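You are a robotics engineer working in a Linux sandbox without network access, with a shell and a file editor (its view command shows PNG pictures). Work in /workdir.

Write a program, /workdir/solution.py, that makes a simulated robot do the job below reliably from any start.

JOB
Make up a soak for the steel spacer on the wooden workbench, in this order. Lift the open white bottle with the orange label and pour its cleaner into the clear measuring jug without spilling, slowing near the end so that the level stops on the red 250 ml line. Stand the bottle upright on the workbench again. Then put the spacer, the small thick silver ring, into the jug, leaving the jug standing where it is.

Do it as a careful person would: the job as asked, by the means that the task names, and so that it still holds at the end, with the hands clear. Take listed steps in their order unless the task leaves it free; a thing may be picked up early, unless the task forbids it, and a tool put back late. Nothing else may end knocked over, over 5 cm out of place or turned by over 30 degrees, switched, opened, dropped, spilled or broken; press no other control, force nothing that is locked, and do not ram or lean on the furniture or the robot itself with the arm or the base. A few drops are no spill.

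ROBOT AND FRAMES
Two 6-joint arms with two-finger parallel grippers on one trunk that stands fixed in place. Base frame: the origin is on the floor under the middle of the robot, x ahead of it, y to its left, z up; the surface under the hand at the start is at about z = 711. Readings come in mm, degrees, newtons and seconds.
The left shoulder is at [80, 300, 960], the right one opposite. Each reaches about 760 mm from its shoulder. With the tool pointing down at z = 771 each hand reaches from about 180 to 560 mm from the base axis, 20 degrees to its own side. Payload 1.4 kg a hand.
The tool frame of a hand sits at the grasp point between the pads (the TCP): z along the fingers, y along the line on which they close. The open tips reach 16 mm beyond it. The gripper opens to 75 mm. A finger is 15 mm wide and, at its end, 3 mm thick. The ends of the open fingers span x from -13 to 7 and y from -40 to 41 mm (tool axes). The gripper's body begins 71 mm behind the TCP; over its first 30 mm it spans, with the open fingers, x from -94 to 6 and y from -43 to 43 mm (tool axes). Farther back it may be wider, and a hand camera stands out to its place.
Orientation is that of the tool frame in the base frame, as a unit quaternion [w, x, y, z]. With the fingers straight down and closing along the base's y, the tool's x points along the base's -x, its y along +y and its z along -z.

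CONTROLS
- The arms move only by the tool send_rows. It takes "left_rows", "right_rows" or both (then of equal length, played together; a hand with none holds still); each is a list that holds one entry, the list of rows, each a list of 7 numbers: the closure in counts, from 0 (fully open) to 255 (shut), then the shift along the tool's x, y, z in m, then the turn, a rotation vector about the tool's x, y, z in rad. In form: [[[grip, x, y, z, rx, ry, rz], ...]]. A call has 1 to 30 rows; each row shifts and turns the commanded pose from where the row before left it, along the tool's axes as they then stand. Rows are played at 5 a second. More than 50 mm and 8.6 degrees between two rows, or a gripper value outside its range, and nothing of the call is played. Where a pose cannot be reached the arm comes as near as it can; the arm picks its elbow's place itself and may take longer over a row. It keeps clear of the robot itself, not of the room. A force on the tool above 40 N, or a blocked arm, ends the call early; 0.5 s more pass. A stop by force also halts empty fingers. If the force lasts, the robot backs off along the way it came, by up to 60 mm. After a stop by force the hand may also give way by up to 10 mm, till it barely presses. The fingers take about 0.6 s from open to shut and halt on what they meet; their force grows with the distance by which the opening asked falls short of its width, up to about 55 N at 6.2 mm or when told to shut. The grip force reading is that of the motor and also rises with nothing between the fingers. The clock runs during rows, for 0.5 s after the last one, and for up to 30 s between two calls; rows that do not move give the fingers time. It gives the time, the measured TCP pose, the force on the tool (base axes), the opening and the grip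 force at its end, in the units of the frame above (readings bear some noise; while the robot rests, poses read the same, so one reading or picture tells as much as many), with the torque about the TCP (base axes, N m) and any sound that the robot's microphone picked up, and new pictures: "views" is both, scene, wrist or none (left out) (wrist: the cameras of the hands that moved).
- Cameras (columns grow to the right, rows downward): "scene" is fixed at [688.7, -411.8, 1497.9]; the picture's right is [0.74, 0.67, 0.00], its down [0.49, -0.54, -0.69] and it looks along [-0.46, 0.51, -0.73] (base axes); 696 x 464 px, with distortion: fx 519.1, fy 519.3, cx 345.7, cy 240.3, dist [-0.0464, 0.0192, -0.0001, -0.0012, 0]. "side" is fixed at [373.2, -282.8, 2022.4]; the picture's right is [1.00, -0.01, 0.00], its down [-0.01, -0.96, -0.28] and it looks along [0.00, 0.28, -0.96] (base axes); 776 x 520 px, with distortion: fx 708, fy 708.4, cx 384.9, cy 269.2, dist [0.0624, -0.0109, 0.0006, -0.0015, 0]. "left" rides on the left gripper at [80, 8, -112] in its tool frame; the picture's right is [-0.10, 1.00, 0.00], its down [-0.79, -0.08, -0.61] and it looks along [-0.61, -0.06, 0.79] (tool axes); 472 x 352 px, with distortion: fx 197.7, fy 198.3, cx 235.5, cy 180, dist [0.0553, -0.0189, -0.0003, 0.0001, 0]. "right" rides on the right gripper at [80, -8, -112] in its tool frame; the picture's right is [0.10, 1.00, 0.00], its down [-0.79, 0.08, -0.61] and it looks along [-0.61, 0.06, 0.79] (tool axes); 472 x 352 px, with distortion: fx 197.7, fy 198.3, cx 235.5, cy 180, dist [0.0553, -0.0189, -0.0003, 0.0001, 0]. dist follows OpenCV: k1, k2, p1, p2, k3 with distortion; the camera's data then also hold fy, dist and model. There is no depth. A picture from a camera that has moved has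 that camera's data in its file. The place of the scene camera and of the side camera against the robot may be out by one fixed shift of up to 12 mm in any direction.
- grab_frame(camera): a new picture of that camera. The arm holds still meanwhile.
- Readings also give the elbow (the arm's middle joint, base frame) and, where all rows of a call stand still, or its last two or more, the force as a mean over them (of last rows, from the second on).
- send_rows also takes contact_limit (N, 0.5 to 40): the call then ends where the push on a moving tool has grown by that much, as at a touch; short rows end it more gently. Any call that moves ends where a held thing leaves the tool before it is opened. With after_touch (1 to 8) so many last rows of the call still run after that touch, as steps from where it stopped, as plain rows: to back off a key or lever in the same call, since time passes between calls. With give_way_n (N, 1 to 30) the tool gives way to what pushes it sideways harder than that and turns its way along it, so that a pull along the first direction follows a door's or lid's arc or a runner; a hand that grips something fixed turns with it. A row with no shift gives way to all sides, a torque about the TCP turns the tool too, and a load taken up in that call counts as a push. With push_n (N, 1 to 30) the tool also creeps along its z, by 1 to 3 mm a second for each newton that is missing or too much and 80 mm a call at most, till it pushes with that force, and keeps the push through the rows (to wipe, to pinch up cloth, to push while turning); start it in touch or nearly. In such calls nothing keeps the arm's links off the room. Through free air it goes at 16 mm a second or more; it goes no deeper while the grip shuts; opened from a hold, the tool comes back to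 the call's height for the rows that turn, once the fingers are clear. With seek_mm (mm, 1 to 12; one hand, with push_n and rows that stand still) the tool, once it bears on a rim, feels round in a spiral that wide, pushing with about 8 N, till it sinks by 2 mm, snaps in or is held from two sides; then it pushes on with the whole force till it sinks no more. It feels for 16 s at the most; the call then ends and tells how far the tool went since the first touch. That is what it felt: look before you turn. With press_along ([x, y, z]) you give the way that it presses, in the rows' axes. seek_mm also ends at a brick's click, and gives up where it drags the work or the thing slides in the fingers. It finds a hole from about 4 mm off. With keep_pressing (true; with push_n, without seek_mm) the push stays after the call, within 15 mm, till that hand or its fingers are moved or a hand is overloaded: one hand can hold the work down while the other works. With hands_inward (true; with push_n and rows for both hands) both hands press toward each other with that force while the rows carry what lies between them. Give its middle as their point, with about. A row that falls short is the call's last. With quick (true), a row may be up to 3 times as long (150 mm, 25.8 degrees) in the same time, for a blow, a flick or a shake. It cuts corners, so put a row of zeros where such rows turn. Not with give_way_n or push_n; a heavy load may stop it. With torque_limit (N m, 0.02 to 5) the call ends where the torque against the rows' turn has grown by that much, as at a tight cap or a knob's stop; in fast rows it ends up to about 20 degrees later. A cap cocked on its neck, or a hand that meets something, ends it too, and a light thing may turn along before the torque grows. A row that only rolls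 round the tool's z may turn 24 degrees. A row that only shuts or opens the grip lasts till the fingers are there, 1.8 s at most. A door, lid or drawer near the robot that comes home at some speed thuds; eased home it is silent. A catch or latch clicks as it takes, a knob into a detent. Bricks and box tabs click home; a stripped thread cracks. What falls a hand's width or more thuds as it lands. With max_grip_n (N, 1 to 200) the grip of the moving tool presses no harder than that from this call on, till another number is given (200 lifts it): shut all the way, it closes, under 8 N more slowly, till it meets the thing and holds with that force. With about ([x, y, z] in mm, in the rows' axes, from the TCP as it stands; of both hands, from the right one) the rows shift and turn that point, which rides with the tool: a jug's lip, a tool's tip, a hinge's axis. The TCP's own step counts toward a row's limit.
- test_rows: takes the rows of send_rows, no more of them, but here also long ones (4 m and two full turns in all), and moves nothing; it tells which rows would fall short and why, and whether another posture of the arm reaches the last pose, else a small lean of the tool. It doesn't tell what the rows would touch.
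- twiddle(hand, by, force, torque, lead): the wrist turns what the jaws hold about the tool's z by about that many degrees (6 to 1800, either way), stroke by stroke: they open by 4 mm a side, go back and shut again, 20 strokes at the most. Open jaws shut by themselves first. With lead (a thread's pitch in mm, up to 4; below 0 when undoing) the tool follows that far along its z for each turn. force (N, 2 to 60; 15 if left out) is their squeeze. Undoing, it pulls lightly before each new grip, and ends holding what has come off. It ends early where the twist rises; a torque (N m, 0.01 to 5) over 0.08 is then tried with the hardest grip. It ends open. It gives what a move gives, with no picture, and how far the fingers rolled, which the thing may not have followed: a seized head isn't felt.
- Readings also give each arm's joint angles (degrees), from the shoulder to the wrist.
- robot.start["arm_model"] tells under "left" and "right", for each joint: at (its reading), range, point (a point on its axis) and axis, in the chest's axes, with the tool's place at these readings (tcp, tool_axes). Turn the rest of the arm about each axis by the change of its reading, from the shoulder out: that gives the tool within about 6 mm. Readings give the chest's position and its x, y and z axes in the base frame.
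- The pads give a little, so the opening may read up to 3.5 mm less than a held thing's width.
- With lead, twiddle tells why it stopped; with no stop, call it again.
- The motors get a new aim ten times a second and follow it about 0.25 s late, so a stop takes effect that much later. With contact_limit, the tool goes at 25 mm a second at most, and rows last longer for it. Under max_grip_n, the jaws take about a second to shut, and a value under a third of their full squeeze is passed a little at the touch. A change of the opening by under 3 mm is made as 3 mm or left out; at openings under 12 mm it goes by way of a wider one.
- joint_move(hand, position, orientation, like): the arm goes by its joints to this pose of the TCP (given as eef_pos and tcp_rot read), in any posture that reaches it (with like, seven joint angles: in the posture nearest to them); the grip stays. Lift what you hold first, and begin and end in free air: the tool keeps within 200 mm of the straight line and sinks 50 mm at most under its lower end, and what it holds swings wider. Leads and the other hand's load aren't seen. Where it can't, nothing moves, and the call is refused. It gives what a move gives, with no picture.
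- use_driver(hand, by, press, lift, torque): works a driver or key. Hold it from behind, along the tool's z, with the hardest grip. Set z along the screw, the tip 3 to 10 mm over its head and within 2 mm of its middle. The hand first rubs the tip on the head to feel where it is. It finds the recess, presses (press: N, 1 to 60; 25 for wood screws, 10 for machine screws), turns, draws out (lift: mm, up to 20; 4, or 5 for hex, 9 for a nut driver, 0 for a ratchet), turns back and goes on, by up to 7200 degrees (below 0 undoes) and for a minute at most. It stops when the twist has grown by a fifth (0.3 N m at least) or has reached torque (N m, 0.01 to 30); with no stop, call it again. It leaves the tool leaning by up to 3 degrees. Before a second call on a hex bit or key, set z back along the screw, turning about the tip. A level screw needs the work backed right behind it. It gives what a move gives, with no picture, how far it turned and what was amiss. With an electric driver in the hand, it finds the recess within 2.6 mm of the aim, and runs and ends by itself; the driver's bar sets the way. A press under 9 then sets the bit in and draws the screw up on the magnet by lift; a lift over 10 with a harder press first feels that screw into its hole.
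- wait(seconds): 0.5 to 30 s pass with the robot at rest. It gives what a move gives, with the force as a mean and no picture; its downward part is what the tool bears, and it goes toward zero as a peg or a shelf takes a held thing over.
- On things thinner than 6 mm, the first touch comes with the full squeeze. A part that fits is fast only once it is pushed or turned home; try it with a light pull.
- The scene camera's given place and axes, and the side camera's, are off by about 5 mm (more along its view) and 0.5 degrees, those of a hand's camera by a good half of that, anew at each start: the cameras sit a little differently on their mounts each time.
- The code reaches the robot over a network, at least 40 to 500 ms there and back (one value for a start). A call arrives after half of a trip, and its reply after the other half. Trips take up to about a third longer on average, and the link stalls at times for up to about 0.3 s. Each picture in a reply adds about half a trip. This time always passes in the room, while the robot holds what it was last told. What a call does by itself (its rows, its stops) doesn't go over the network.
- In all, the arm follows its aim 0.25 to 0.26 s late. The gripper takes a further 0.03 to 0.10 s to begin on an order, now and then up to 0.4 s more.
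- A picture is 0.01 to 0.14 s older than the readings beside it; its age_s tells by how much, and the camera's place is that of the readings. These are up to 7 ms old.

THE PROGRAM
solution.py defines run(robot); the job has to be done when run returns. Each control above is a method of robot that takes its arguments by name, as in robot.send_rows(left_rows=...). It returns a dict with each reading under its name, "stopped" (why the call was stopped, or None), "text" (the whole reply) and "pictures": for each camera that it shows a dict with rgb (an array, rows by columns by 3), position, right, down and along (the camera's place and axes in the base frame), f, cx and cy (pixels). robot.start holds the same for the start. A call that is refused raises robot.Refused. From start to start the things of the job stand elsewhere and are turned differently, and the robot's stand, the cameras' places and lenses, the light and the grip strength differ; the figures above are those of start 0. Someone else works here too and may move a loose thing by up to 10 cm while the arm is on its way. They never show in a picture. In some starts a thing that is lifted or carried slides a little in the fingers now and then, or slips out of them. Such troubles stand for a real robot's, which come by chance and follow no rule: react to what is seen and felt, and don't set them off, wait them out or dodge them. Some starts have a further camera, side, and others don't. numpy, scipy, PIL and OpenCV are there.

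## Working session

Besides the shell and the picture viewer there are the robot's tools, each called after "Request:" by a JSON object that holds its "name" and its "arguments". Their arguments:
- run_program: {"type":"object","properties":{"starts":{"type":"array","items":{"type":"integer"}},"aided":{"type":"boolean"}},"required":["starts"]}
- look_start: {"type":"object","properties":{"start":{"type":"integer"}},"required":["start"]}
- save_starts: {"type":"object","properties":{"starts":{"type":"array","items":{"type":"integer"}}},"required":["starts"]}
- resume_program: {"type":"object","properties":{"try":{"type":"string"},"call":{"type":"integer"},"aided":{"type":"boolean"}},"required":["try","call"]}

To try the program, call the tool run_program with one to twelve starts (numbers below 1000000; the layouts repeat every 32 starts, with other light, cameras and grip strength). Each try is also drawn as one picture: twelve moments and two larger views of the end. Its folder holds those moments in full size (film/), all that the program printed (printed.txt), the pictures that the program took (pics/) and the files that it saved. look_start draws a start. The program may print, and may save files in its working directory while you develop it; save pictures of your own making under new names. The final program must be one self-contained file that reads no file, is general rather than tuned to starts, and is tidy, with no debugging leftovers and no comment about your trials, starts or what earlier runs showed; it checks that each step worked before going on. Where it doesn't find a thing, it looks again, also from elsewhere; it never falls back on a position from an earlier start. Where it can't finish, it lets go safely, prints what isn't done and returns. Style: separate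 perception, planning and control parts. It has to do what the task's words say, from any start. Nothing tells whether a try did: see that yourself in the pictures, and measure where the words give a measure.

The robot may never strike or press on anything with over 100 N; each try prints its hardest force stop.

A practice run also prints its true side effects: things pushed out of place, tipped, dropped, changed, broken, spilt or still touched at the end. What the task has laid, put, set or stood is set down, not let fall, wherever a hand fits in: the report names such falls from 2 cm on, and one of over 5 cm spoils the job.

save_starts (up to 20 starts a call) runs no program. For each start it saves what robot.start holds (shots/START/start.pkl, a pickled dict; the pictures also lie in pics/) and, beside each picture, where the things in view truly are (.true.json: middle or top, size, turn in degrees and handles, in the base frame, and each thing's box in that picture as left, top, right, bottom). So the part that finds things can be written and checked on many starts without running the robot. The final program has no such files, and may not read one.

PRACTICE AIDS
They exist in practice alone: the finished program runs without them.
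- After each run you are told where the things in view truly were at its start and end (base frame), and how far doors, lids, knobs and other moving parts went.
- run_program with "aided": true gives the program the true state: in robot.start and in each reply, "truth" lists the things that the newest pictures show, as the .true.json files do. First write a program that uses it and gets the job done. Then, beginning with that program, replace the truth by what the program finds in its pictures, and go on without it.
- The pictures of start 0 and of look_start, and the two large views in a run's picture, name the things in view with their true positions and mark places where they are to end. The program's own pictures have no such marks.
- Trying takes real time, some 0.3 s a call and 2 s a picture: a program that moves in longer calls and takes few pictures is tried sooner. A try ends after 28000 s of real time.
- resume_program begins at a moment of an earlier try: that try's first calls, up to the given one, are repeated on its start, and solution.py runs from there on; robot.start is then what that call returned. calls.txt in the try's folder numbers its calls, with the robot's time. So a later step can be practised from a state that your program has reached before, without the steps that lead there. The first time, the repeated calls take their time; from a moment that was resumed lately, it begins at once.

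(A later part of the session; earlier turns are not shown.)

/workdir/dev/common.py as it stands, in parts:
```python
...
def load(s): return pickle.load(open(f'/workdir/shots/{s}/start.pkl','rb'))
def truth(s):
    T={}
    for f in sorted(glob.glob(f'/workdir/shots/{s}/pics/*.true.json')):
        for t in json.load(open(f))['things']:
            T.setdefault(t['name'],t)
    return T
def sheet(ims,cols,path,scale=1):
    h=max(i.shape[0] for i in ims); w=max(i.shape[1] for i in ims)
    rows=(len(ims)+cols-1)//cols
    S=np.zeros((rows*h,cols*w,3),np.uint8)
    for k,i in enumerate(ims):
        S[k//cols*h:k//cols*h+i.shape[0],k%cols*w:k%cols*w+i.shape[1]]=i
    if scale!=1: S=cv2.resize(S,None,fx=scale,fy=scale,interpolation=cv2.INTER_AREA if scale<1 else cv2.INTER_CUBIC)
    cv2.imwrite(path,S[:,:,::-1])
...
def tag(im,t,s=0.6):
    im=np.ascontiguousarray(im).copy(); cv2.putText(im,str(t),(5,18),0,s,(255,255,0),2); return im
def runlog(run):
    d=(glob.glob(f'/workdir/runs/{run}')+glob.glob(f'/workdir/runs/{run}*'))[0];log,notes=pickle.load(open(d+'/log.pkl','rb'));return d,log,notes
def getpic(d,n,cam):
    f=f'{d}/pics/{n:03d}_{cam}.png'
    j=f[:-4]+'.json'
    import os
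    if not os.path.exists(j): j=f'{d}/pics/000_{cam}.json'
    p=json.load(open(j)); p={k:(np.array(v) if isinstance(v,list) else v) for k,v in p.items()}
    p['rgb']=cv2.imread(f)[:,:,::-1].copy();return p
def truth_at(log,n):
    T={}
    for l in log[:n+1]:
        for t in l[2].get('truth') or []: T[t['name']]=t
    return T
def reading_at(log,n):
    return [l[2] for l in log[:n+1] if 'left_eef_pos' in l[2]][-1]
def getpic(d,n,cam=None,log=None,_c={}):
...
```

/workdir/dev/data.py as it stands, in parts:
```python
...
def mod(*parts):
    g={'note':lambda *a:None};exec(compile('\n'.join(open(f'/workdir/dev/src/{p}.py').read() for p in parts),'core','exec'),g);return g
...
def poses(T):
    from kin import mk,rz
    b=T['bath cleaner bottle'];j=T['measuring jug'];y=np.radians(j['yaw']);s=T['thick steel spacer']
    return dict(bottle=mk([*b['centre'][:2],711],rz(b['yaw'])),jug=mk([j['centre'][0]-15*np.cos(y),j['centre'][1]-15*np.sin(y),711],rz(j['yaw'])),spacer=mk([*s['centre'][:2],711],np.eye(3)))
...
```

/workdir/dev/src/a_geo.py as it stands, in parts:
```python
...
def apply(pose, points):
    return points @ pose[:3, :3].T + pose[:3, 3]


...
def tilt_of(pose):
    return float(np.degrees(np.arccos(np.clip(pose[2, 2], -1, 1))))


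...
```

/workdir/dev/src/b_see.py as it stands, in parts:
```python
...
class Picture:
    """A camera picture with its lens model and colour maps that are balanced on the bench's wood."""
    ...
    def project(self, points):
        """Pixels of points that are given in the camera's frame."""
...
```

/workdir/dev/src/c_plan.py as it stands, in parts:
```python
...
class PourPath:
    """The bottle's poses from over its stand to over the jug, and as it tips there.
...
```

```bash
cd /workdir/dev; cat src/e_job.py shim.py
```

```text
class Eyes:
    """Takes pictures with the robot's own parts masked, and finds things in them.

    Shadows and glare can raise false alarms; each one makes that check more lenient till the thing truly moves.
    """
    MOVED, LOST, SHIFTED = "seems to have been moved", "is not seen where it was", "seems to have shifted"
    ASKEW = "does not seem to sit in the hand as it was taken"

    def __init__(self, link, arms):
        self.link, self.arms = link, arms
        self.first = {arm.side: (link.start_frames[arm.side], arm.pose) for arm in arms}
        self.mounts = {camera: np.eye(4) for camera in ["left", "right"] + link.fixed_cameras}
        self.last_seen, self.alarms = {}, defaultdict(Counter)

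    def calibrate_hands(self):
        for arm in self.arms:
            frames, tools = zip(self.first[arm.side], (self.link.frame(arm.side), arm.pose))
            self.mounts[arm.side] = calibrate_mount([Picture(frame, False) for frame in frames], tools, arm.opening)

    def align_fixed(self, pictures, things):
        """Shift the fixed cameras so that they agree on where these things stand."""
        for camera, picture in zip(self.link.fixed_cameras, pictures):
            fits = [refine_on_bench(picture, shape, pose) for shape, pose in things]
            weights = np.array([quality for _, quality in fits]) ** 2
            offset = weights @ [(pose - seen)[:3, 3] for (_, pose), (seen, _) in zip(things, fits)] / (weights.sum() + 0.02)
            self.mounts[camera] = self.mounts[camera] @ shift(*offset @ picture.pose[:3, :3])

    def picture(self, camera):
        picture = Picture(self.link.frame(camera), camera in self.link.fixed_cameras)
        picture.pose = picture.pose @ self.mounts[camera]
        for arm in self.arms:
            own = [apply(arm.pose, block) for block in Fingers(arm.opening).blocks()]
            for block in own if arm.side == camera else arm.chain.blocks(arm.pose, arm.opening):
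                picture.hide(block)
        return picture

    def overview(self):
        return [self.picture(camera) for camera in self.link.fixed_cameras]

    def find(self, shape, pictures, free_arms):
        """A thing's pose on the bench; where it does not stand out, the free hands look too, from pose to pose."""
        overview, pictures, maps = pictures, list(pictures), []
        for index in range(5):
            maps += [BenchSearch.scores(picture, shape) for picture in pictures[len(maps):]]
            pose, _, lead = BenchSearch.best(pictures, shape, maps)
            sure = lead > BenchSearch.SURE
            if sure or index == 4:
                break
            for arm in free_arms:
                arm.travel(look_pose(arm.chain, index))
                pictures.append(self.picture(arm.side))
                arm.travel(arm.rest)
        note("find", shape.NAME, pose, sure, index)
        if lead < BenchSearch.LIKELY:
            raise Trouble(f"the {shape.NAME} is nowhere to be seen")
        if not (sure and shape.NAME in self.last_seen and norm((pose - self.last_seen[shape.NAME][1])[:3, 3]) < 20):
            self.alarms[shape.NAME].clear()
        self.last_seen[shape.NAME] = overview, pose
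        return pose

    def alarm(self, shape, what):
        """A trouble with a thing. It is counted as a false alarm if the thing is then found where it was."""
        self.alarms[shape.NAME][what] += 1
        return Trouble(f"the {shape.NAME} {what}")

    def confirm(self, shape):
        """See that a thing still stands where it was last found; gives the new pictures."""
        earlier, pose = self.last_seen[shape.NAME]
        pictures, points = self.overview(), apply(pose, shape.hull(30 if shape.NAME == JUG.NAME else None))
        shares = [bared(before, after, points) for before, after in zip(earlier, pictures)]
        note("bared", shape.NAME, *shares)
        if max(shares) > 0.07 * 4 ** self.alarms[shape.NAME][self.MOVED]:
            raise self.alarm(shape, self.MOVED)
        return pictures

    def close_look(self, arm, shape, guess, mm=4, degrees=1.5):
        """A thing's pose as the arm's readings place it."""
        picture = self.picture(arm.side)
        pose, quality = (locate_bottle if shape is BOTTLE else locate)(picture, shape, guess, mm, degrees)
        note("look", shape.NAME, picture.pose, pose, quality, guess, getattr(shape, "pool", None) and shape.pool.level)
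        faint = quality * 1.3 ** self.alarms[shape.NAME][self.LOST] < shape.least_match
        if faint or tilt_of(pose) > 11 or abs(pose[2, 3] - BENCH) > 35:
            raise self.alarm(shape, self.LOST)
        return pose

    def read_level(self, arm, gauge):
        for _ in range(3):
            picture = self.picture(arm.side)
            if self.alarms[JUG.NAME][self.SHIFTED] < 2 and gauge.jug_moved(picture):
                raise self.alarm(JUG, self.SHIFTED)
            volume = gauge.read(picture)
            if volume is not None:
                return volume
        raise Trouble("the level cannot be read")


class HeldBottle:
    """The bottle in a hand, steered by its pose as the fixed cameras see it.

    Its pose in the tool frame also takes up the errors of the arm's readings, which change with posture and load.
    """
    WIDTHS = 54.0, 66.0

    def __init__(self, arm, eyes, stand):
        self.arm, self.eyes, self.stand = arm, eyes, stand
        self.in_hand = self.as_taken = inv(arm.pose) @ stand
        self.path, self.tilt, self.firm = None, 0.0, True
        arm.weight_at = apply(self.in_hand, np.array([0, 0, 75.0]))

    @property
    def pose(self):
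        return self.arm.pose @ self.in_hand

    def move(self, *poses, **options):
        self.arm.move(*(pose @ inv(self.in_hand) for pose in poses), **options)

    def observe(self):
        """The bottle's pose in the tool frame. Where it has swung or is not seen, the hold is no longer firm."""
        seen = locate_in_hand(self.eyes.overview(), self.arm.pose, self.as_taken)
        if seen is None:
            self.firm = self.firm and self.eyes.alarms[BOTTLE.NAME][Eyes.ASKEW] > 0
            return self.in_hand
        if tilt_of(inv(self.as_taken) @ seen) > 14:
            self.in_hand, self.firm = seen, False
        return seen

    def bring_to(self, goal, within=0.0, **pace):
        """See where the bottle truly is and bring it to a pose, unless its lip is within so many mm of there."""
        for _ in range(3):
            in_hand = self.observe()
            if self.tilt and not self.firm:
                raise self.eyes.alarm(BOTTLE, Eyes.ASKEW)
            miss = distance(self.arm.pose @ in_hand @ PourPath.LIP, goal @ PourPath.LIP)[0]
            if miss > within:
                self.in_hand = in_hand
                self.arm.place(goal @ inv(in_hand), rounds=2, within=3, **pace)
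            if miss < max(within, 10):
                break

    def aim(self, **options):
        """Bring the lip to its place over the jug."""
        self.bring_to(self.path.at(self.tilt), **options)

    def lift(self, path):
        standing, self.path = self.path is None, path
        if standing:
            self.move(shift(z=12) @ self.stand, weight=6.0, speed=15)
        self.stand = path.stand
        self.move(path.at(0), speed=60)
        self.arm.weigh()

    def tip(self, tilt, lowest=PourPath.OVER_CLUTTER, **options):
        try:
            self.move(*self.path.between(self.tilt, tilt, lowest), **options)
            self.tilt = tilt
        except Trouble:
            self.tilt = tilt_of(self.pose)
            raise

    def right_itself(self, lowest):
        """Go back along the path until the bottle hangs upright over its stand."""
        if self.tilt > PourPath.AIM_TILT:
            self.tip(max(self.tilt - 14, PourPath.AIM_TILT), lowest, spin=25)
        self.tip(0.0, lowest, speed=70, spin=15)
        if self.firm:
            self.in_hand = self.as_taken

    def put_down(self):
        if self.path:
            self.right_itself(PourPath.OVER_CLUTTER)
            self.arm.weigh()
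            self.bring_to(shift(z=40) @ self.stand)
            self.move(shift(z=10) @ self.stand, speed=30)
            self.arm.touch_down(60)
        self.arm.withdraw()


class Job:
    """Does the next step that is due, and looks afresh whenever one goes wrong."""
    PATIENCE = 15
    NECK_WIDTHS, SPACER_WIDTHS = (29.0, 44.0), (15.0, 39.0)

    def __init__(self, robot):
        self.link = Link(robot)
        self.left, self.right = Arm(self.link, "left"), Arm(self.link, "right")
        self.eyes = Eyes(self.link, (self.left, self.right))
        self.jug_shape = JUG
        self.jug = self.bottle = self.bottle_home = self.held = self.spacer_rest = self.trail = None
        self.due = ["pour the cleaner up to the 250 ml line", "stand the bottle on the bench", "put the spacer into the jug"]

    def run(self):
        steps, troubles = [self.get_ready, self.pour_cleaner, self.stand_bottle, self.add_spacer], 0
        while steps and troubles < self.PATIENCE:
            try:
                steps[0]()
                steps.pop(0)
            except Trouble as trouble:
                troubles += 1
                note("trouble", str(trouble))
                print(f"Starting the step again: {trouble}.")
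        if steps:
            self.give_up()
            print("Not done: " + "; ".join(self.due[-len(steps):]) + ".")

    def give_up(self):
        for action in (self.put_bottle_down, self.put_spacer_back, self.clear_hands):
            try:
                action()
            except Trouble as trouble:
                print(f"While letting go: {trouble}.")

    def clear_hands(self):
        """Take the hands that hold nothing out of the way; gives those."""
        if self.held and not self.right.holds(HeldBottle.WIDTHS):
            self.held = None
        busy = {self.right: self.held, self.left: self.left.holds(self.SPACER_WIDTHS)}
        free = [arm for arm in busy if not busy[arm]]
        for arm in free:
            arm.withdraw()
        return free

    def approach(self, arm, shape, pose, way, height=SAFE_HEIGHT):
        """Take the hand along poses in a thing's frame, with a look before each move; gives the thing's pose."""
        arm.travel(reachable(arm.chain, pose @ way[0], 40), height)
        for index, target in enumerate(way[1:]):
            self.eyes.confirm(shape)
            pose = self.eyes.close_look(arm, shape, pose, *((12, 3) if index == 0 else ()))
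            arm.place(pose @ target)
            arm.way_out = inv(target) @ way[1] if index else None
        self.eyes.confirm(shape)
        return pose

    def get_ready(self):
        self.clear_hands()
        self.eyes.calibrate_hands()
        pictures = [Picture(self.link.start_frames[camera], True) for camera in self.link.fixed_cameras]
        for arm in (self.left, self.right):
            arm.rest = plan_rest(arm.chain, pictures)

    # ---- the cleaner

    def take_bottle(self):
        for _ in range(4):
            free, pictures = self.clear_hands(), self.eyes.overview()
            self.jug = self.eyes.find(self.jug_shape, pictures, free)
            self.bottle = self.eyes.find(BOTTLE, pictures, free)
            self.eyes.align_fixed(pictures, [(self.jug_shape, self.jug), (BOTTLE, self.bottle)])
            if self.bottle_home is None or norm(self.bottle[:3, 3] - self.bottle_home) > 40:
                self.bottle_home = self.bottle[:3, 3]
            stand, angle = plan_bottle_grip(self.right.chain, self.bottle, self.jug)
            note("plan", heading(stand[:, 0]), angle)
            if not angle:
                return self.grip_bottle(stand)
            self.turn_bottle(stand, angle)
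        raise Trouble("the bottle does not turn its flat sides to the fingers")

    def turn_bottle(self, stand, angle):
        """Turn the bottle on the bench by its neck, so that its flat sides suit the hand."""
        arm = self.right
        way = plan_neck_approach(arm.chain, stand, angle)
        bottle = self.approach(arm, BOTTLE, stand, way)
        arm.way_out = inv(way[-1]) @ way[0]
        arm.grip(arm.SHUT, force=25)
        note("neck", arm.opening)
        if not arm.holds(self.NECK_WIDTHS):
            raise Trouble("the fingers missed the bottle's neck")
        arm.move(*plan_neck_turn(bottle, way[-1], angle), spin=20)

    def grip_bottle(self, stand):
        arm = self.right
        self.approach(arm, BOTTLE, stand, body_approach())
        arm.grip(arm.SHUT)
        note("body", arm.opening)
        if not arm.holds(HeldBottle.WIDTHS):
            raise Trouble("the fingers missed the bottle")
        self.held = HeldBottle(arm, self.eyes, stand)

    def watch_jug(self):
        """Rest the left hand where its camera sees the jug's side; gives a gauge for that view."""
        arm, shape = self.left, self.jug_shape
        self.jug = self.eyes.find(shape, self.eyes.overview(), [arm])
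        over, beside = plan_watch(arm.chain, self.jug)
        arm.travel(reachable(arm.chain, self.jug @ over, 40))
        self.eyes.confirm(shape)
        as_read = self.approach(arm, shape, self.jug, [beside, beside], height=BENCH)
        return Gauge(self.eyes.picture(arm.side), self.eyes.close_look(arm, shape, as_read), shape)

    def pour_cleaner(self):
        if self.held and self.held.path and self.right.holds(HeldBottle.WIDTHS):
            self.held.right_itself(PourPath.OVER_JUG)
            if not self.held.firm:
                self.put_bottle_down()
        self.clear_hands()
        if not self.held:
            self.take_bottle()
        held = self.held
        gauge = self.watch_jug()
        path = PourPath(self.right.chain, plan_stand(held.stand, self.bottle_home, self.jug), self.jug)
        held.lift(path)
        note("weight", self.right.weight)
        held.tip(path.AIM_TILT, speed=70, spin=12)
        self.right.weigh()
        held.aim()
        volume = self.fill(gauge)
        print(f"The jug holds {volume:.0f} ml.")
        if volume > Dosing.TARGET + 3 * Dosing.SLACK:
            print("Not done: the level did not stop on the line.")

    def fill(self, gauge):
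        """Pour, tip back and read the calm level, until it stands on the line; gives the volume."""
        held, dosing = self.held, Dosing()
        for _ in range(6):
            self.dose(gauge, dosing)
            beyond_flow = tilt_of(held.pose) - (dosing.flowed_at or 0)
            held.tip(held.tilt - 14, spin=25)
            self.link.wait(2.0)
            volume = np.median([self.read_level(gauge) for _ in range(3)])
            note("volume", volume)
            if volume > Dosing.TARGET - Dosing.SLACK:
                return volume
            if dosing.flowed_at is None:
                break
            held.tip(held.tilt + 14 - beyond_flow - 2.5, spin=8)
            dosing.restart()
        raise Trouble("the level stays under the line")

    def read_level(self, gauge):
        volume = self.eyes.read_level(self.left, gauge)
        self.jug_shape = Jug(gauge.pool, volume)
        return volume

    def dose(self, gauge, dosing):
        """Tip the bottle step by step until the jug is about to hold enough, or the stream stalls."""
        arm, held = self.right, self.held
        aimed_at = held.tilt
        while held.tilt < PourPath.MOST_TILT:
            volume, tilt = self.read_level(gauge), tilt_of(held.pose)
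            poured = volume - (dosing.volumes[-1] if dosing.volumes else volume)
            dosing.record(self.link.readings["clock"], tilt, volume)
            note("pour", self.link.readings["clock"], held.tilt, tilt, volume / 32, gauge.pool and gauge.pool.level, volume, dosing.flow)
            if dosing.enough or dosing.stalled(tilt):
                return
            if dosing.flowed_at is None and abs(poured) < 0.5 and held.tilt > aimed_at + 18:
                aimed_at = held.tilt
                held.aim(within=14, speed=25, spin=5)
            else:
                held.tip(held.tilt + dosing.step(held.tilt), spin=8, lead=arm.lead, weight=arm.weight - 0.0098 * poured)
        raise Trouble("the bottle gives no more")

    def put_bottle_down(self):
        if self.held and self.right.holds(HeldBottle.WIDTHS):
            self.held.put_down()
        self.held = None

    def stand_bottle(self):
        self.put_bottle_down()
        free = self.clear_hands()
        self.bottle = self.eyes.find(BOTTLE, self.eyes.overview(), free)

    # ---- the spacer

    def take_spacer(self, pictures, free):
        arm, shape = self.left, SPACER
        if self.trail:
            shape, pictures = self.trail.on_bench(pictures, self.jug) or SPACER, self.trail.news(pictures)
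        spacer = self.eyes.find(shape, pictures, free)
        arm.closure = arm.closure_for(SPACER_OPENING)
        self.approach(arm, shape, spacer, plan_spacer_approach(arm.chain, spacer, self.jug, self.bottle))
        self.trail = self.trail or SpacerTrail(pictures, self.jug, spacer)
        arm.grip(arm.SHUT)
        note("spacer", arm.opening)
        self.spacer_rest, arm.way_out = arm.goal, None
        arm.move(shift(z=50) @ arm.goal, speed=60)
        if not arm.holds(self.SPACER_WIDTHS):
            raise Trouble("the fingers missed the spacer")

    def put_spacer_back(self):
        if self.left.holds(self.SPACER_WIDTHS):
            self.left.travel(shift(z=20) @ self.spacer_rest)
            self.left.touch_down(50)
            self.left.grip(0)

    def add_spacer(self):
        arm = self.left
        free = self.clear_hands()
        arm.travel(arm.rest)
        pictures = self.eyes.overview()
        self.jug = self.eyes.find(self.jug_shape, pictures, free)
        if arm in free:
            if self.trail and self.trail.in_jug(pictures, self.jug):
                return
            self.take_spacer(pictures, free)
        self.approach(arm, self.jug_shape, self.jug, plan_release(arm.chain, self.jug), BENCH + 215)
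        if not arm.holds(self.SPACER_WIDTHS):
            raise Trouble("the spacer left the fingers")
        arm.withdraw(play=7)
        pictures = self.eyes.confirm(self.jug_shape)
        if not self.trail.in_jug(pictures, self.jug) and self.trail.on_bench(pictures, self.jug):
            raise Trouble("the spacer missed the jug")


def run(robot):
    Job(robot).run()

# ---- dev shim ----
import pickle, traceback, time
np.set_printoptions(precision=1,suppress=True,linewidth=200)
class Rec:
    def __init__(s,r): s.r=r;s.start=r.start;s.Refused=r.Refused;s.log=[('start',{},s.strip(r.start))];s.truth={}; s.upd(r.start)
    def upd(s,rep):
        for t in rep.get('truth') or []: s.truth[t['name']]=t
    def strip(s,rep): return {k:v for k,v in rep.items() if k not in('pictures','arm_model')}
    def __getattr__(s,n):
        def f(**kw):
            rep=getattr(s.r,n)(**kw);s.log.append((n,kw,s.strip(rep)));s.upd(rep);return rep
        return f
REC=[None];NOTES=[]
def note(*a): NOTES.append((len(REC[0].log)-1,)+a)
_run=run
NOSIDE=False
def run(robot):
    if NOSIDE: robot.start['pictures'].pop('side',None)
    r=REC[0]=Rec(robot)
    try: _run(r)
    except Exception: traceback.print_exc()
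    pickle.dump((r.log,NOTES),open('log.pkl','wb'))
```

```bash
cd /workdir/dev; cat t71.py; export OMP_NUM_THREADS=1; python t71.py 030_start128,024_start106,030_start105,030_start116,030_start129,024_start105,024_start111,024_start116 2>&1 | tail -50; cat common.py | head -60
```

```text
from data import *;G=mod('a_geo','b_see','c_plan');globals().update(G)
for run in sys.argv[1].split(','):
    d,log,notes=runlog(run);last=None
    for i,(n,kw,r) in enumerate(log):
        t=[t for t in r.get('truth') or [] if t['name']=='measuring jug']
        if t:
            k=(t[0]['centre'],t[0]['yaw'],t[0].get('tilt'))
            if k!=last: rd=reading_at(log,i);print(run,i,rd['clock'],k,'L',rd['left_eef_pos'],'R',rd['right_eef_pos'],[m[1] for m in notes if abs(m[0]-i)<3])
            last=k
030_start128 0 0.0 ([417.0, 23.0, 783.0], 179.0, 0) L [398.7, 303.0, 885.8] R [396.9, -300.3, 884.6] []
030_start128 299 341.0 ([417.0, 23.0, 784.0], 179.0, 0) L [439.0, 0.7, 825.3] R [309.6, -419.0, 1020.5] ['look']
030_start128 300 341.8 ([417.0, 22.0, 784.0], 180.0, 0) L [441.6, 1.3, 825.8] R [309.6, -419.0, 1020.6] ['bared']
030_start128 304 344.4 ([420.0, 22.0, 783.0], 176.0, 0) L [441.0, 1.9, 824.1] R [309.6, -419.0, 1020.6] ['bared']
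024_start106 0 0.0 ([518.0, 79.0, 783.0], 18.0, 0) L [396.7, 298.2, 885.0] R [396.8, -302.9, 884.5] []
024_start106 265 265.0 ([519.0, 78.0, 783.0], 18.0, 0) L [506.3, 75.0, 821.3] R [309.8, -418.8, 1020.4] ['bared']
030_start105 0 0.0 ([460.0, 33.0, 783.0], -21.0, 0) L [398.1, 298.9, 886.1] R [400.1, -302.3, 885.0] []
030_start116 0 0.0 ([465.0, -13.0, 783.0], 33.0, 0) L [397.5, 302.9, 884.8] R [291.8, -568.9, 885.2] []
030_start129 0 0.0 ([429.0, 64.0, 783.0], -72.0, 0) L [393.7, 300.4, 889.7] R [397.9, -300.5, 884.0] []
030_start129 145 261.0 ([429.0, 64.0, 783.0], -71.0, 0) L [374.3, 210.8, 800.5] R [380.3, -71.4, 922.7] ['drift', 'pour', 'drift', 'pour', 'pour']
030_start129 146 263.1 ([429.0, 64.0, 783.0], -72.0, 0) L [374.2, 210.7, 800.5] R [380.6, -71.7, 922.5] ['drift', 'pour', 'pour']
024_start105 0 0.0 ([460.0, 33.0, 783.0], -21.0, 0) L [398.1, 298.9, 886.1] R [400.1, -302.3, 885.0] []
024_start105 76 104.5 ([466.0, 116.0, 783.0], 3.0, 0) L [409.9, 175.8, 814.8] R [527.6, 13.1, 840.4] ['trouble', 'trouble', 'trouble', 'trouble']
024_start105 77 106.3 ([466.0, 116.0, 783.0], 2.0, 0) L [409.9, 175.8, 814.8] R [526.1, 12.7, 839.7] ['trouble', 'trouble', 'trouble', 'trouble']
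024_start105 87 124.4 ([466.0, 116.0, 783.0], 3.0, 0) L [409.8, 175.6, 814.9] R [381.4, -231.6, 852.2] ['held', 'held']
024_start105 96 137.2 ([465.0, 116.0, 783.0], 3.0, 0) L [409.8, 175.5, 814.9] R [463.3, -222.8, 782.2] ['down']
024_start105 99 147.9 ([463.0, 114.0, 783.0], 6.0, 0) L [309.5, 416.4, 1022.6] R [372.2, -341.1, 988.0] ['find']
024_start111 0 0.0 ([456.0, -6.0, 783.0], 63.0, 0) L [397.1, 297.3, 884.8] R [495.2, -302.8, 873.6] []
024_start116 0 0.0 ([465.0, -13.0, 783.0], 33.0, 0) L [397.5, 302.9, 884.8] R [291.8, -568.9, 885.2] []
import pickle, json, glob, numpy as np, cv2
def load(s): return pickle.load(open(f'/workdir/shots/{s}/start.pkl','rb'))
def truth(s):
    T={}
    for f in sorted(glob.glob(f'/workdir/shots/{s}/pics/*.true.json')):
        for t in json.load(open(f))['things']:
            T.setdefault(t['name'],t)
    return T
def sheet(ims,cols,path,scale=1):
    h=max(i.shape[0] for i in ims); w=max(i.shape[1] for i in ims)
    rows=(len(ims)+cols-1)//cols
    S=np.zeros((rows*h,cols*w,3),np.uint8)
    for k,i in enumerate(ims):
        S[k//cols*h:k//cols*h+i.shape[0],k%cols*w:k%cols*w+i.shape[1]]=i
    if scale!=1: S=cv2.resize(S,None,fx=scale,fy=scale,interpolation=cv2.INTER_AREA if scale<1 else cv2.INTER_CUBIC)
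    cv2.imwrite(path,S[:,:,::-1])
def pics(run,cam):
    out=[]
    for f in sorted(glob.glob(f'/workdir/runs/{run}*/pics/*_{cam}.png')):
        d=json.load(open(f[:-4]+'.json')); d={k:(np.array(v) if isinstance(v,list) else v) for k,v in d.items()}
        d['rgb']=cv2.imread(f)[:,:,::-1].copy(); d['file']=f; d['n']=int(f.split('/')[-1].split('_')[0]); out.append(d)
    return out
def tag(im,t,s=0.6):
    im=np.ascontiguousarray(im).copy(); cv2.putText(im,str(t),(5,18),0,s,(255,255,0),2); return im
def runlog(run):
    d=(glob.glob(f'/workdir/runs/{run}')+glob.glob(f'/workdir/runs/{run}*'))[0];log,notes=pickle.load(open(d+'/log.pkl','rb'));return d,log,notes
def getpic(d,n,cam):
    f=f'{d}/pics/{n:03d}_{cam}.png'
    j=f[:-4]+'.json'
    import os
    if not os.path.exists(j): j=f'{d}/pics/000_{cam}.json'
    p=json.load(open(j)); p={k:(np.array(v) if isinstance(v,list) else v) for k,v in p.items()}
    p['rgb']=cv2.imread(f)[:,:,::-1].copy();return p
def truth_at(log,n):
    T={}
    for l in log[:n+1]:
        for t in l[2].get('truth') or []: T[t['name']]=t
    return T
def reading_at(log,n):
    return [l[2] for l in log[:n+1] if 'left_eef_pos' in l[2]][-1]
def getpic(d,n,cam=None,log=None,_c={}):
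    if d not in _c:
        log=pickle.load(open(d+'/log.pkl','rb'))[0]
        fs=[f for f in sorted(glob.glob(d+'/pics/*.png'),key=lambda f:int(f.split('/')[-1].split('_')[0])) if not f.split('/')[-1].startswith('000')]
        _c[d]=dict(zip([i for i,l in enumerate(log) if l[0]=='grab_frame'],fs))
    f=_c[d][n] if n else f'{d}/pics/000_{cam}.png'
    p=json.load(open(f[:-4]+'.json')); p={k:(np.array(v) if isinstance(v,list) else v) for k,v in p.items()}
    p['rgb']=cv2.imread(f)[:,:,::-1].copy();p['cam']=f.split('_')[-1][:-4];return p
```

```bash
cd /workdir/dev; cat data.py; cat > t72.py <<'E'
from data import *;G=mod('a_geo','b_see','c_plan');globals().update(G)
ims=[]
for run in sys.argv[1].split(','):
    d,log,notes=runlog(run)
    idx=[i for i,l in enumerate(log) if l[0]=='grab_frame']
    # last pictures with the left hand low near jug
    low=[i for i in idx if reading_at(log,i)['left_eef_pos'][2]<850 and i>len(log)-25]
    for i in low[-2:]:
        p=getpic(d,i);P=Picture(p,True);r=reading_at(log,i)
        c=P.project(apply(inv(P.pose),np.array(r['left_eef_pos'])+[0,0,10])).astype(int)
        im=np.pad(p['rgb'],((80,80),(80,80),(0,0)))[c[1]+20:c[1]+140,c[0]+20:c[0]+140]
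        ims.append(tag(cv2.resize(im,None,fx=3.2,fy=3.2,interpolation=cv2.INTER_CUBIC),run[-3:]+' '+p['cam']))
sheet(ims,4,'/workdir/v/a.png')
E
OMP_NUM_THREADS=1 python t72.py 030_start128,024_start106,030_start105,030_start116,030_start129,029_start124
```

```text
from common import *
import sys
def mod(*parts):
    g={'note':lambda *a:None};exec(compile('\n'.join(open(f'/workdir/dev/src/{p}.py').read() for p in parts),'core','exec'),g);return g
np.set_printoptions(precision=1,suppress=True,linewidth=220)
def poses(T):
    from kin import mk,rz
    b=T['bath cleaner bottle'];j=T['measuring jug'];y=np.radians(j['yaw']);s=T['thick steel spacer']
    return dict(bottle=mk([*b['centre'][:2],711],rz(b['yaw'])),jug=mk([j['centre'][0]-15*np.cos(y),j['centre'][1]-15*np.sin(y),711],rz(j['yaw'])),spacer=mk([*s['centre'][:2],711],np.eye(3)))
COL=dict(white=(0,255,0),label=(0,255,255),hole=(255,0,255),grey=(0,0,255),face=(0,255,0),shade=(0,255,255),glass=(0,255,0),dark=(0,255,0),pool=(255,255,0),waterline=(0,255,0),surface=(255,0,0))
def draw(p,shape,seen,scale=3,size=(360,360),flip=False,im=None):
    if im is None: im=cv2.resize(p.rgb,None,fx=scale,fy=scale,interpolation=cv2.INTER_CUBIC)
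    e=shape.edges(np.linalg.inv(seen)[:3,3]);u,n=p.outline(e,seen);u=(u+.5)*scale-.5
    for a,k in zip(u,e.kind): cv2.circle(im,(int(round(a[0]*8)),int(round(a[1]*8))),7,COL.get(k,(255,255,255)),-1,shift=3)
    if size: im=cv2.getRectSubPix(im,size,tuple(map(float,np.clip((u.min(0)+u.max(0))/2,0,[im.shape[1],im.shape[0]]))))
    return im[::-1,::-1].copy() if flip else im
def masked(G,data,cam,reading,fix=None):
    from kin import pose
    p=G['Picture'](data,cam in('side','scene'))
    if fix is not None: p.pose=p.pose@fix
    for h in('left','right'):
        T=pose(reading,h);w=reading[h+'_grip_width']
        if h==cam:
            for b in G['Fingers'](w).blocks(): p.hide(G['apply'](T,b),3)
        else:
            for b in G['Chain'](h).blocks(T,w): p.hide(b)
    return p
def tcp(rd,side):
    from scipy.spatial.transform import Rotation
    w,x,y,z=rd[side+'_tcp_rot'];T=np.eye(4);T[:3,3]=rd[side+'_eef_pos'];T[:3,:3]=Rotation.from_quat([x,y,z,w]).as_matrix();return T
def mpic(G,d,log,n,pose=None,sh=None):
    raw=getpic(d,n);cam=raw['cam']
    if sh is not None: raw['rgb']=np.roll(raw['rgb'],sh,(0,1))
    p=G['Picture'](raw,cam in('side','scene'));rd=reading_at(log,n);p.cam=cam
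    if pose is not None: p.pose=pose
    for side in('left','right'):
        T=tcp(rd,side);o=rd[side+'_grip_width']
        for b in [G['apply'](T,b) for b in G['Fingers'](o).blocks()] if side==cam else G['Chain'](side).blocks(T,o): p.hide(b)
    return p
```

View /workdir/v/a.png

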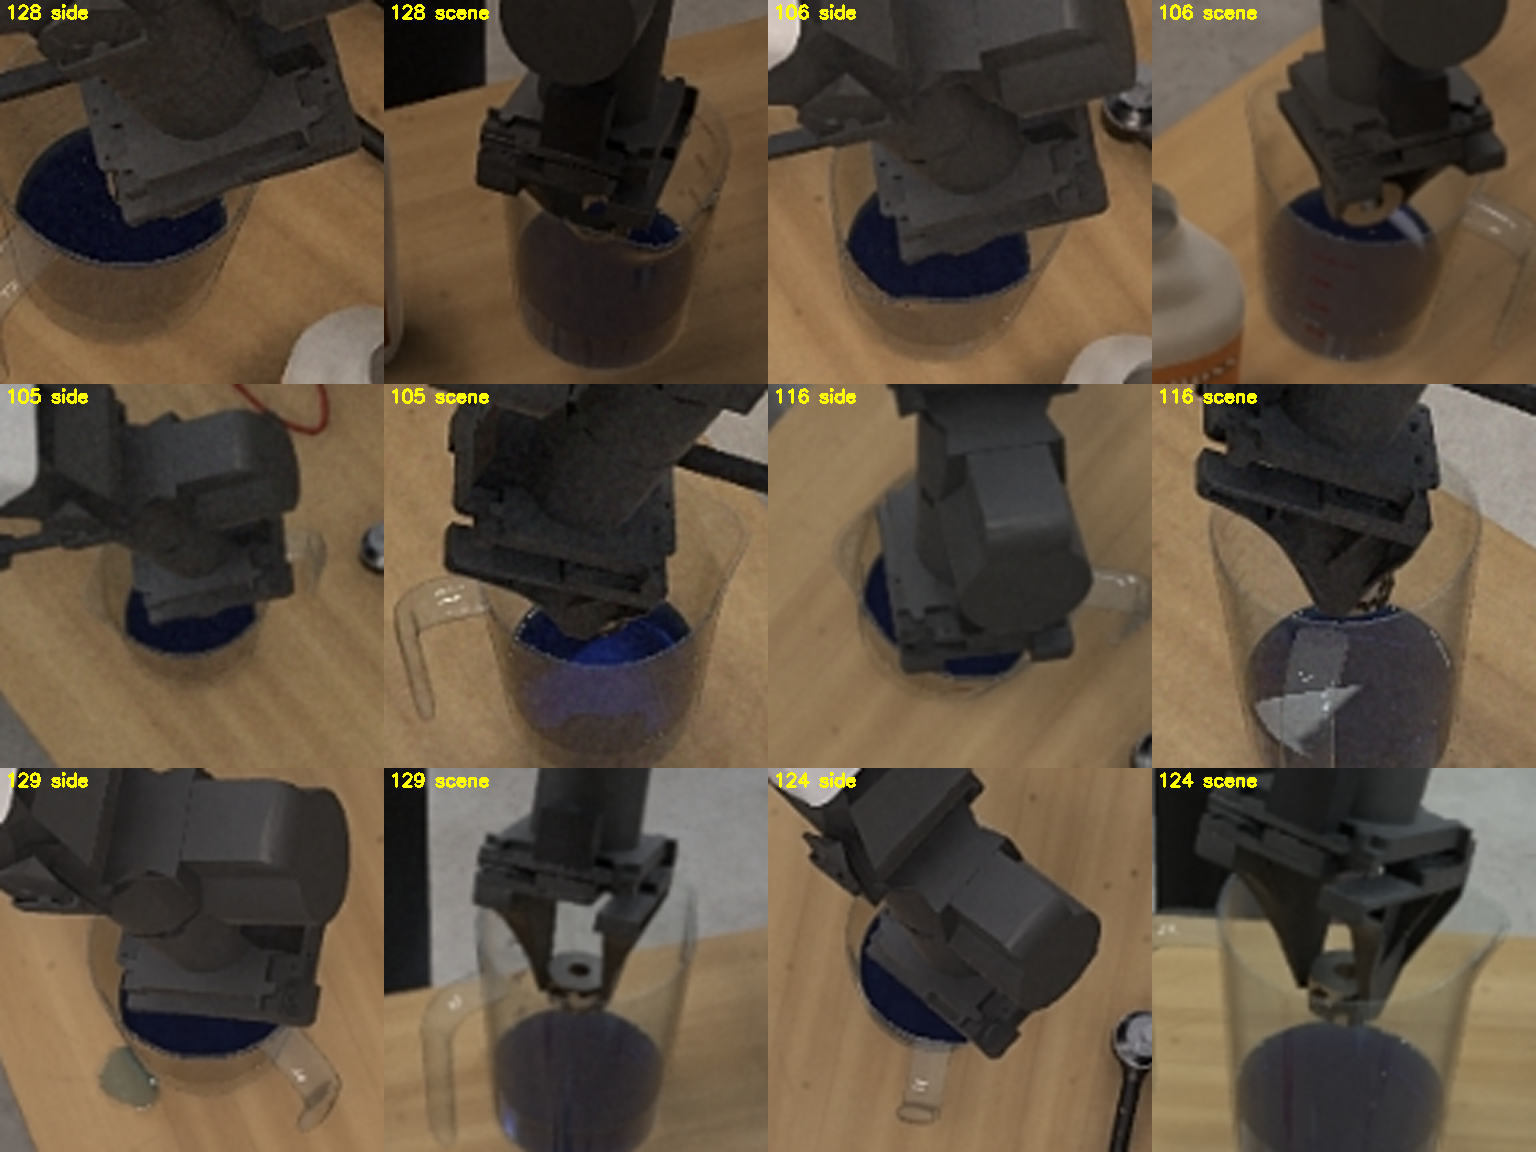

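```bash
cd /workdir/runs/030_start129; ls; cat printed.txt; ls pics | wc -l; cd /workdir/dev; cat > t73.py <<'E'
from data import *;G=mod('a_geo','b_see','c_plan');globals().update(G)
run=sys.argv[1]
d,log,notes=runlog(run)
T=poses(truth_at(log,0));ims=[]
idx=[i for i,l in enumerate(log) if l[0]=='grab_frame' and l[1]['camera']=='side']
print(len(idx),idx)
for i in [0]+idx[::max(1,len(idx)//22)]:
    p=getpic(d,i,'side');P=Picture(p,True);r=reading_at(log,i)
    c=P.project(apply(inv(P.pose),T['jug'][:3,3])).astype(int)
    im=np.pad(p['rgb'],((80,80),(80,80),(0,0)))[c[1]+20:c[1]+140,c[0]+20:c[0]+140]
    ims.append(tag(cv2.resize(im,None,fx=2,fy=2,interpolation=cv2.INTER_CUBIC),f"{i} {r['clock']:.0f}"))
sheet(ims,6,'/workdir/v/a.png')
for n in notes:
    if n[1] in('trouble','volume'): print(n)
E
OMP_NUM_THREADS=1 python t73.py 030_start129
```

```text
calls.txt
film
film.png
log.pkl
pics
printed.txt
solution.py
inject off bottle 134 60
inject off jug 213 61
inject swing 12
The jug holds 245 ml.
inject off jug 346 55
inject off spacer 48 68
Starting the step again: the spacer is not seen where it was.
264
36 [5, 8, 14, 20, 28, 31, 37, 41, 49, 52, 58, 63, 68, 72, 75, 78, 81, 85, 94, 97, 116, 141, 178, 181, 194, 196, 199, 203, 206, 212, 218, 222, 227, 233, 239, 245]
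(174, 'volume', np.float64(245.25837417436128))
(201, 'trouble', 'the spacer is not seen where it was')
```

View /workdir/v/a.png

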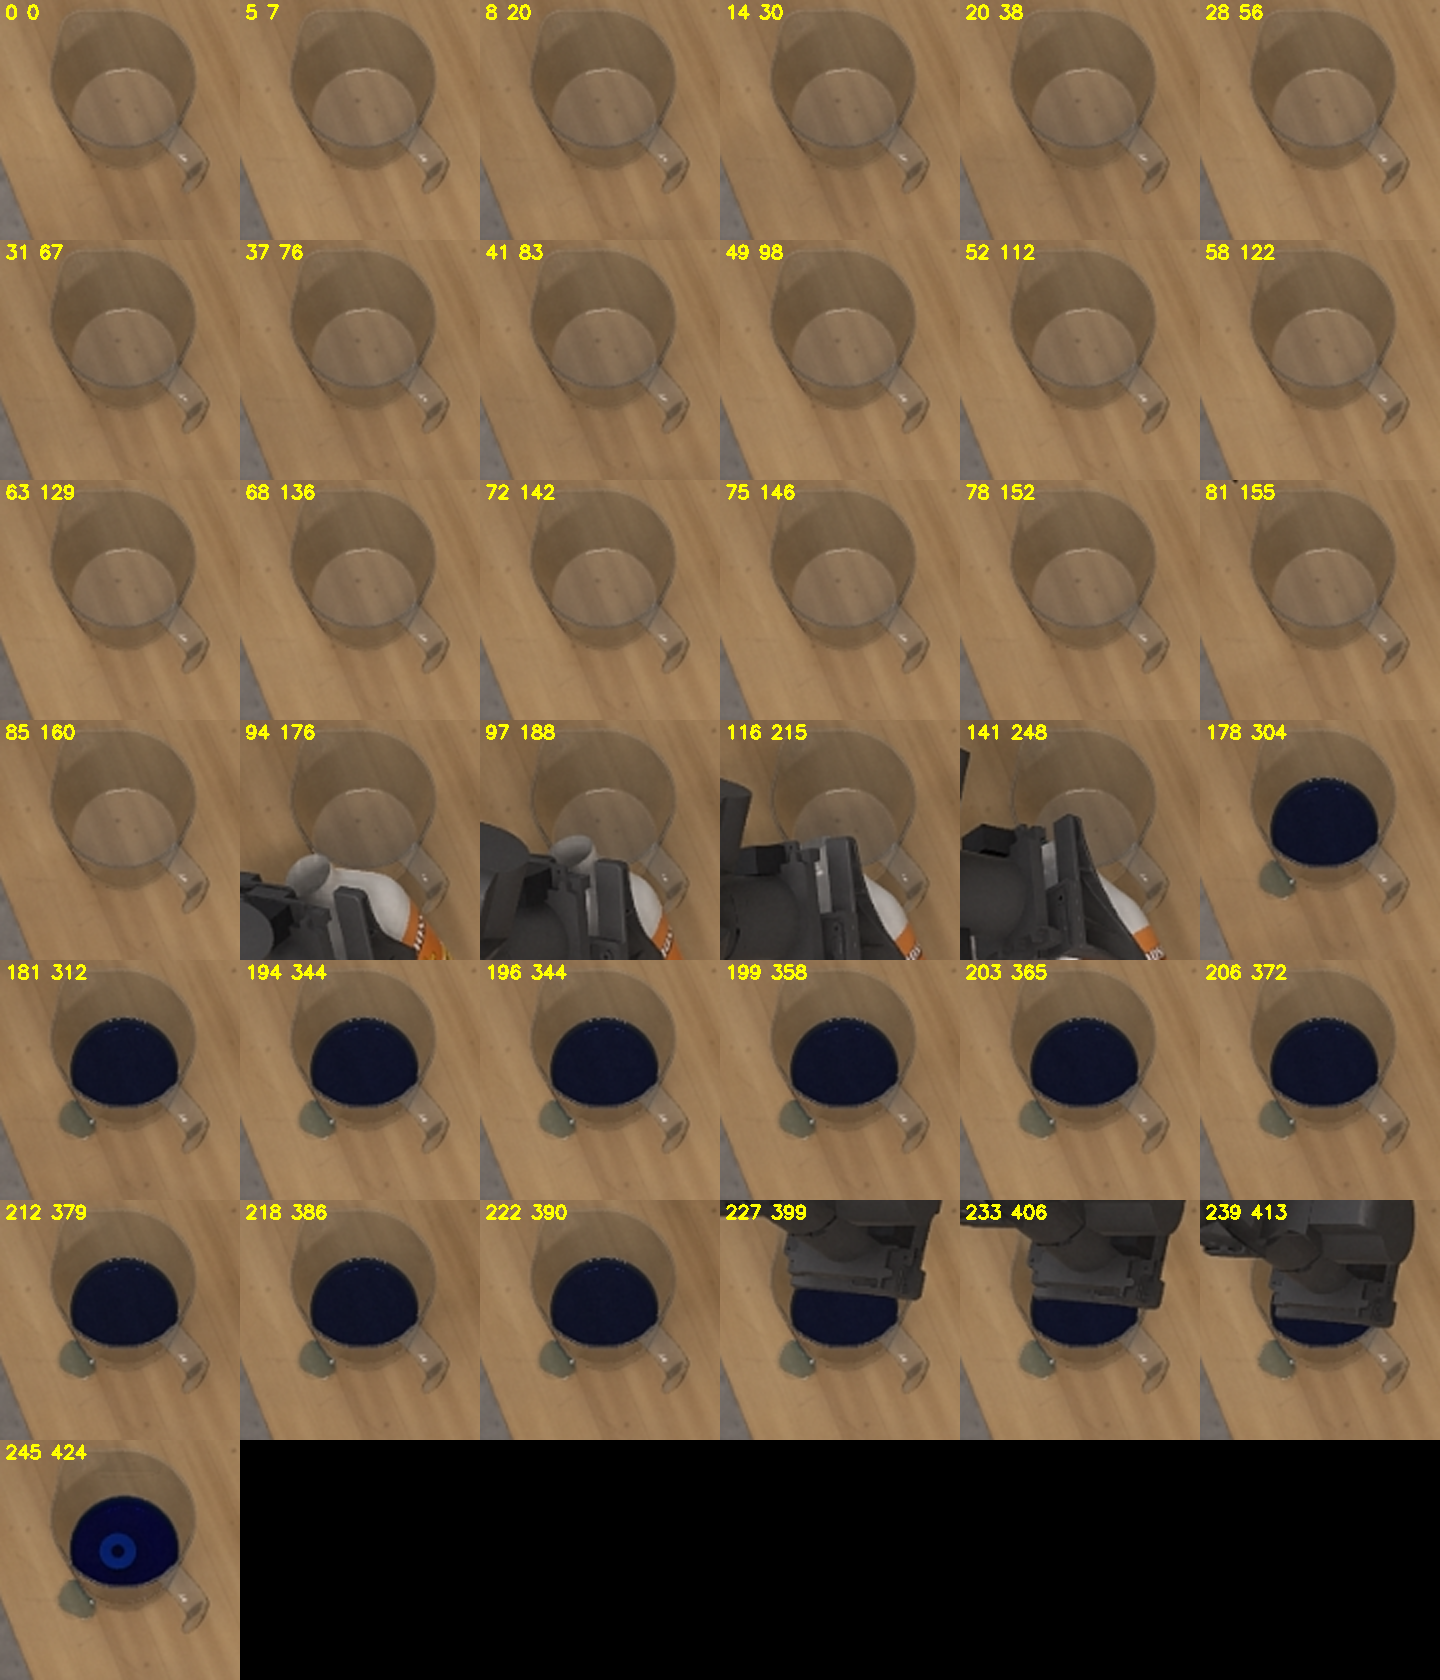

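```bash
cd /workdir/dev; cat x_fault.py; cat > t74.py <<'E'
from data import *;G=mod('a_geo','b_see','c_plan');globals().update(G)
d,log,notes=runlog('030_start129')
T=poses(truth_at(log,0));print('jug true',T['jug'][:3,3])
for n in notes:
    if n[1]=='find': print(n[0],n[2],n[3][:3,3])
    if n[1]=='held':
        lip=(n[2]@PourPath.LIP)[:3,3];print(n[0],'held lip',lip,'q',round(n[3],2),'tilt',round(tilt_of(n[2]),1),'pred',(n[4]@PourPath.LIP)[:3,3])
    if n[1]=='pour': print(n[0],np.array([x if x is not None else np.nan for x in n[2:]],float))
E
OMP_NUM_THREADS=1 python t74.py
```

```text
def inject(robot, modes):
    rng=np.random.default_rng(int(abs(robot.start['left_eef_pos'][0]*10+robot.start['right_eef_pos'][1]*1000)));done=set()
    def once(k):
        if k in done or k.split(':')[0] not in modes: return False
        done.add(k);return True
    lift,find,take=HeldBottle.lift,Eyes.find,Job.take_spacer
    def lift2(self,path):
        lift(self,path)
        if once('swing'):
            a=rng.choice([-22,-12,12,22]);print('inject swing',a);self.in_hand=self.as_taken=turn(y=a)@self.in_hand
    def find2(self,shape,pictures,free):
        pose=find(self,shape,pictures,free)
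        key='off:'+shape.NAME+str(len(free))+str(bool(getattr(shape,'pool',0)))
        if not(key=='off:jug2False') and once(key):
            a=rng.uniform(0,360);r=rng.uniform(30,90);print('inject off',shape.NAME,int(a),int(r))
            pose=shift(r*np.cos(np.radians(a)),r*np.sin(np.radians(a)))@pose;self.last_seen[shape.NAME]=(self.last_seen[shape.NAME][0],pose)
        return pose
    def take2(self,pictures,free):
        take(self,pictures,free)
        if once('rim'):
            arm=self.left;pitch=np.degrees(np.arcsin(-arm.goal[2,2]));x=375 if REC[0].truth['wooden workbench']['top'][0]<680 else 392;az=rng.uniform(-25,5)
            print('inject rim',pitch)
            goal=tool_pose([x,290,BENCH+27],az,pitch+73)
            arm.travel(tool_pose([x,290,BENCH+90],az,70),BENCH+200);arm.move(shift(z=30)@goal,speed=80);arm.place(goal)
            arm.grip(arm.closure_for(60));arm.move(shift(z=40)@arm.goal,speed=50);arm.move(tool_pose([x,290,BENCH+120],0,70))
            raise Trouble('injected')
    HeldBottle.lift,Eyes.find,Job.take_spacer=lift2,find2,take2
    if 'rim' in modes:
        global plan_spacer_approach
        plan=plan_spacer_approach
        def plan2(chain,sp,jug,bottle):
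            if 'rim' in done: return plan(chain,sp,jug,bottle)
            grip=tool_pose(sp[:3,3]+[0,0,18],chain.radial(sp[:3,3])-20,48);return [inv(sp)@shift(z=up)@grip for up in(110,55,22,0)]
        plan_spacer_approach=plan2
def _run(robot):
    inject(robot,MODES);Job(robot).run()
jug true [424.4  78.3 711. ]
6 jug [427.4  81.1 711. ]
6 bottle [ 348.9 -169.3  711. ]
29 jug [427.1  80.7 711. ]
29 bottle [ 352.3 -170.2  711. ]
50 jug [427.3  80.6 711. ]
50 bottle [ 357.3 -170.2  711. ]
76 jug [427.4  80.2 711. ]
95 held lip [ 356.3   15.8 1011.9] q 0.66 tilt 34.8 pred [376.1  22.3 999.7]
98 held lip [ 375.9   25.6 1002.4] q 0.65 tilt 41.8 pred [394.8  26.6 985.8]
101 [199.3  42.   41.6   0.    nan   0.    0. ]
103 [201.6  45.   44.7   0.    nan   0.    0. ]
105 [203.8  48.   47.3   0.    nan   0.    0. ]
107 [206.   51.   50.5   0.    nan   0.    0. ]
109 [208.1  54.   53.3   0.    nan   0.    0. ]
111 [210.2  57.   56.2   0.    nan   0.    0. ]
113 [212.5  59.7  59.2   0.    nan   0.    0. ]
115 [214.8  62.3  61.6   0.    nan   0.    0. ]
117 held lip [378.3  35.6 951.4] q 0.64 tilt 61.5 pred [398.1  28.  931.7]
118 [214.8  62.3  61.6   0.    nan   0.    0. ]
120 [227.   64.6  64.    0.    nan   0.    0. ]
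122 [229.2  66.7  66.3   0.    nan   0.    0. ]
124 [231.4  68.7  67.8   0.    nan   0.    0. ]
126 [233.5  70.6  70.2   0.    nan   0.    0. ]
128 [235.6  72.4  71.7   0.    nan   0.    0. ]
130 [237.9  74.   73.4   0.    nan   0.    0. ]
132 [239.9  75.6  75.3   0.    nan   0.    0. ]
134 [242.   77.1  76.7   0.    nan   0.    0. ]
136 [244.   78.5  78.2   0.    nan   0.    0. ]
138 [245.9  79.9  79.8   0.    nan   0.    0. ]
140 [247.8  81.3  81.    0.    nan   0.    0. ]
142 held lip [378.   38.6 920.3] q 0.58 tilt 81.2 pred [397.2  23.6 901.7]
143 [247.8  81.3  81.    0.    nan   0.    0. ]
145 [261.   82.6  82.8   0.    nan   0.    0. ]
147 [263.1  83.9  84.2   0.1   nan   3.4   0.1]
149 [265.   84.9  85.5   0.6   nan  17.7   4.4]
151 [267.1  85.7  86.    1.3   9.7  41.8   9.6]
153 [269.3  86.5  86.9   2.1  13.   66.4  11.3]
155 [271.4  87.4  87.6   3.3  18.1 104.   14.5]
157 [273.5  88.3  88.9   4.1  21.7 131.5  15.5]
159 [275.7  89.1  89.5   5.1  25.7 162.7  13.6]
161 [277.7  89.8  89.9   6.   29.5 192.6  14.5]
163 [279.7  89.9  90.    6.6  32.1 212.8  12.5]
165 [281.7  89.   89.5   7.2  34.1 228.8   9.1]
167 [283.6  88.2  89.2   7.5  35.4 238.7   6.7]
169 [285.6  88.2  89.3   7.7  36.2 245.8   4.3]
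179 held lip [ 348.3 -153.3 1009.3] q 0.57 tilt 2.8 pred [ 350.4 -135.8 1004.3]
182 held lip [ 342.5 -156.   982.6] q 0.56 tilt 1.0 pred [ 344.3 -138.7  979.4]
195 bottle [ 357.2 -167.9  711. ]
197 jug [429.9  80.4 711. ]
197 spacer [552.1 221.2 711. ]
204 jug [429.9  80.  711. ]
204 spacer [552.1 221.2 711. ]
```

```bash
cd /workdir/dev; cat > t75.py <<'E'
# first / last side picture round the jug for whole batches (works without logs)
from data import *;G=mod('a_geo','b_see','c_plan');globals().update(G)
import os
ims=[]
for pre in sys.argv[1].split(','):
  for d in sorted(glob.glob(f'/workdir/runs/{pre}_*'),key=lambda d:int(d.split('start')[-1])):
    s=int(d.split('start')[-1]); T=poses(truth(s%32))
    cam='side' if len(glob.glob(d+'/pics/*_side.png'))>1 else 'scene'
    f=sorted(glob.glob(d+f'/pics/*_{cam}.png'),key=lambda f:int(f.split('/')[-1].split('_')[0]))[-1]
    j=f[:-4]+'.json'
    p=json.load(open(j if os.path.exists(j) else d+f'/pics/000_{cam}.json'));p={k:(np.array(v) if isinstance(v,list) else v) for k,v in p.items()}
    p['rgb']=cv2.imread(f)[:,:,::-1].copy();P=Picture(p,True)
    c=P.project(apply(inv(P.pose),T['jug'][:3,3])).astype(int)
    im=np.pad(p['rgb'],((90,90),(90,90),(0,0)))[c[1]+20:c[1]+160,c[0]+20:c[0]+160]
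    ims.append(tag(cv2.resize(im,None,fx=1.5,fy=1.5,interpolation=cv2.INTER_CUBIC),d.split('/')[-1].replace('start',''),.5))
sheet(ims,7,'/workdir/v/a.png')
E
OMP_NUM_THREADS=1 python t75.py 021,022,023,024,029,030; ls ../shots | wc -l
```

```text
52
```

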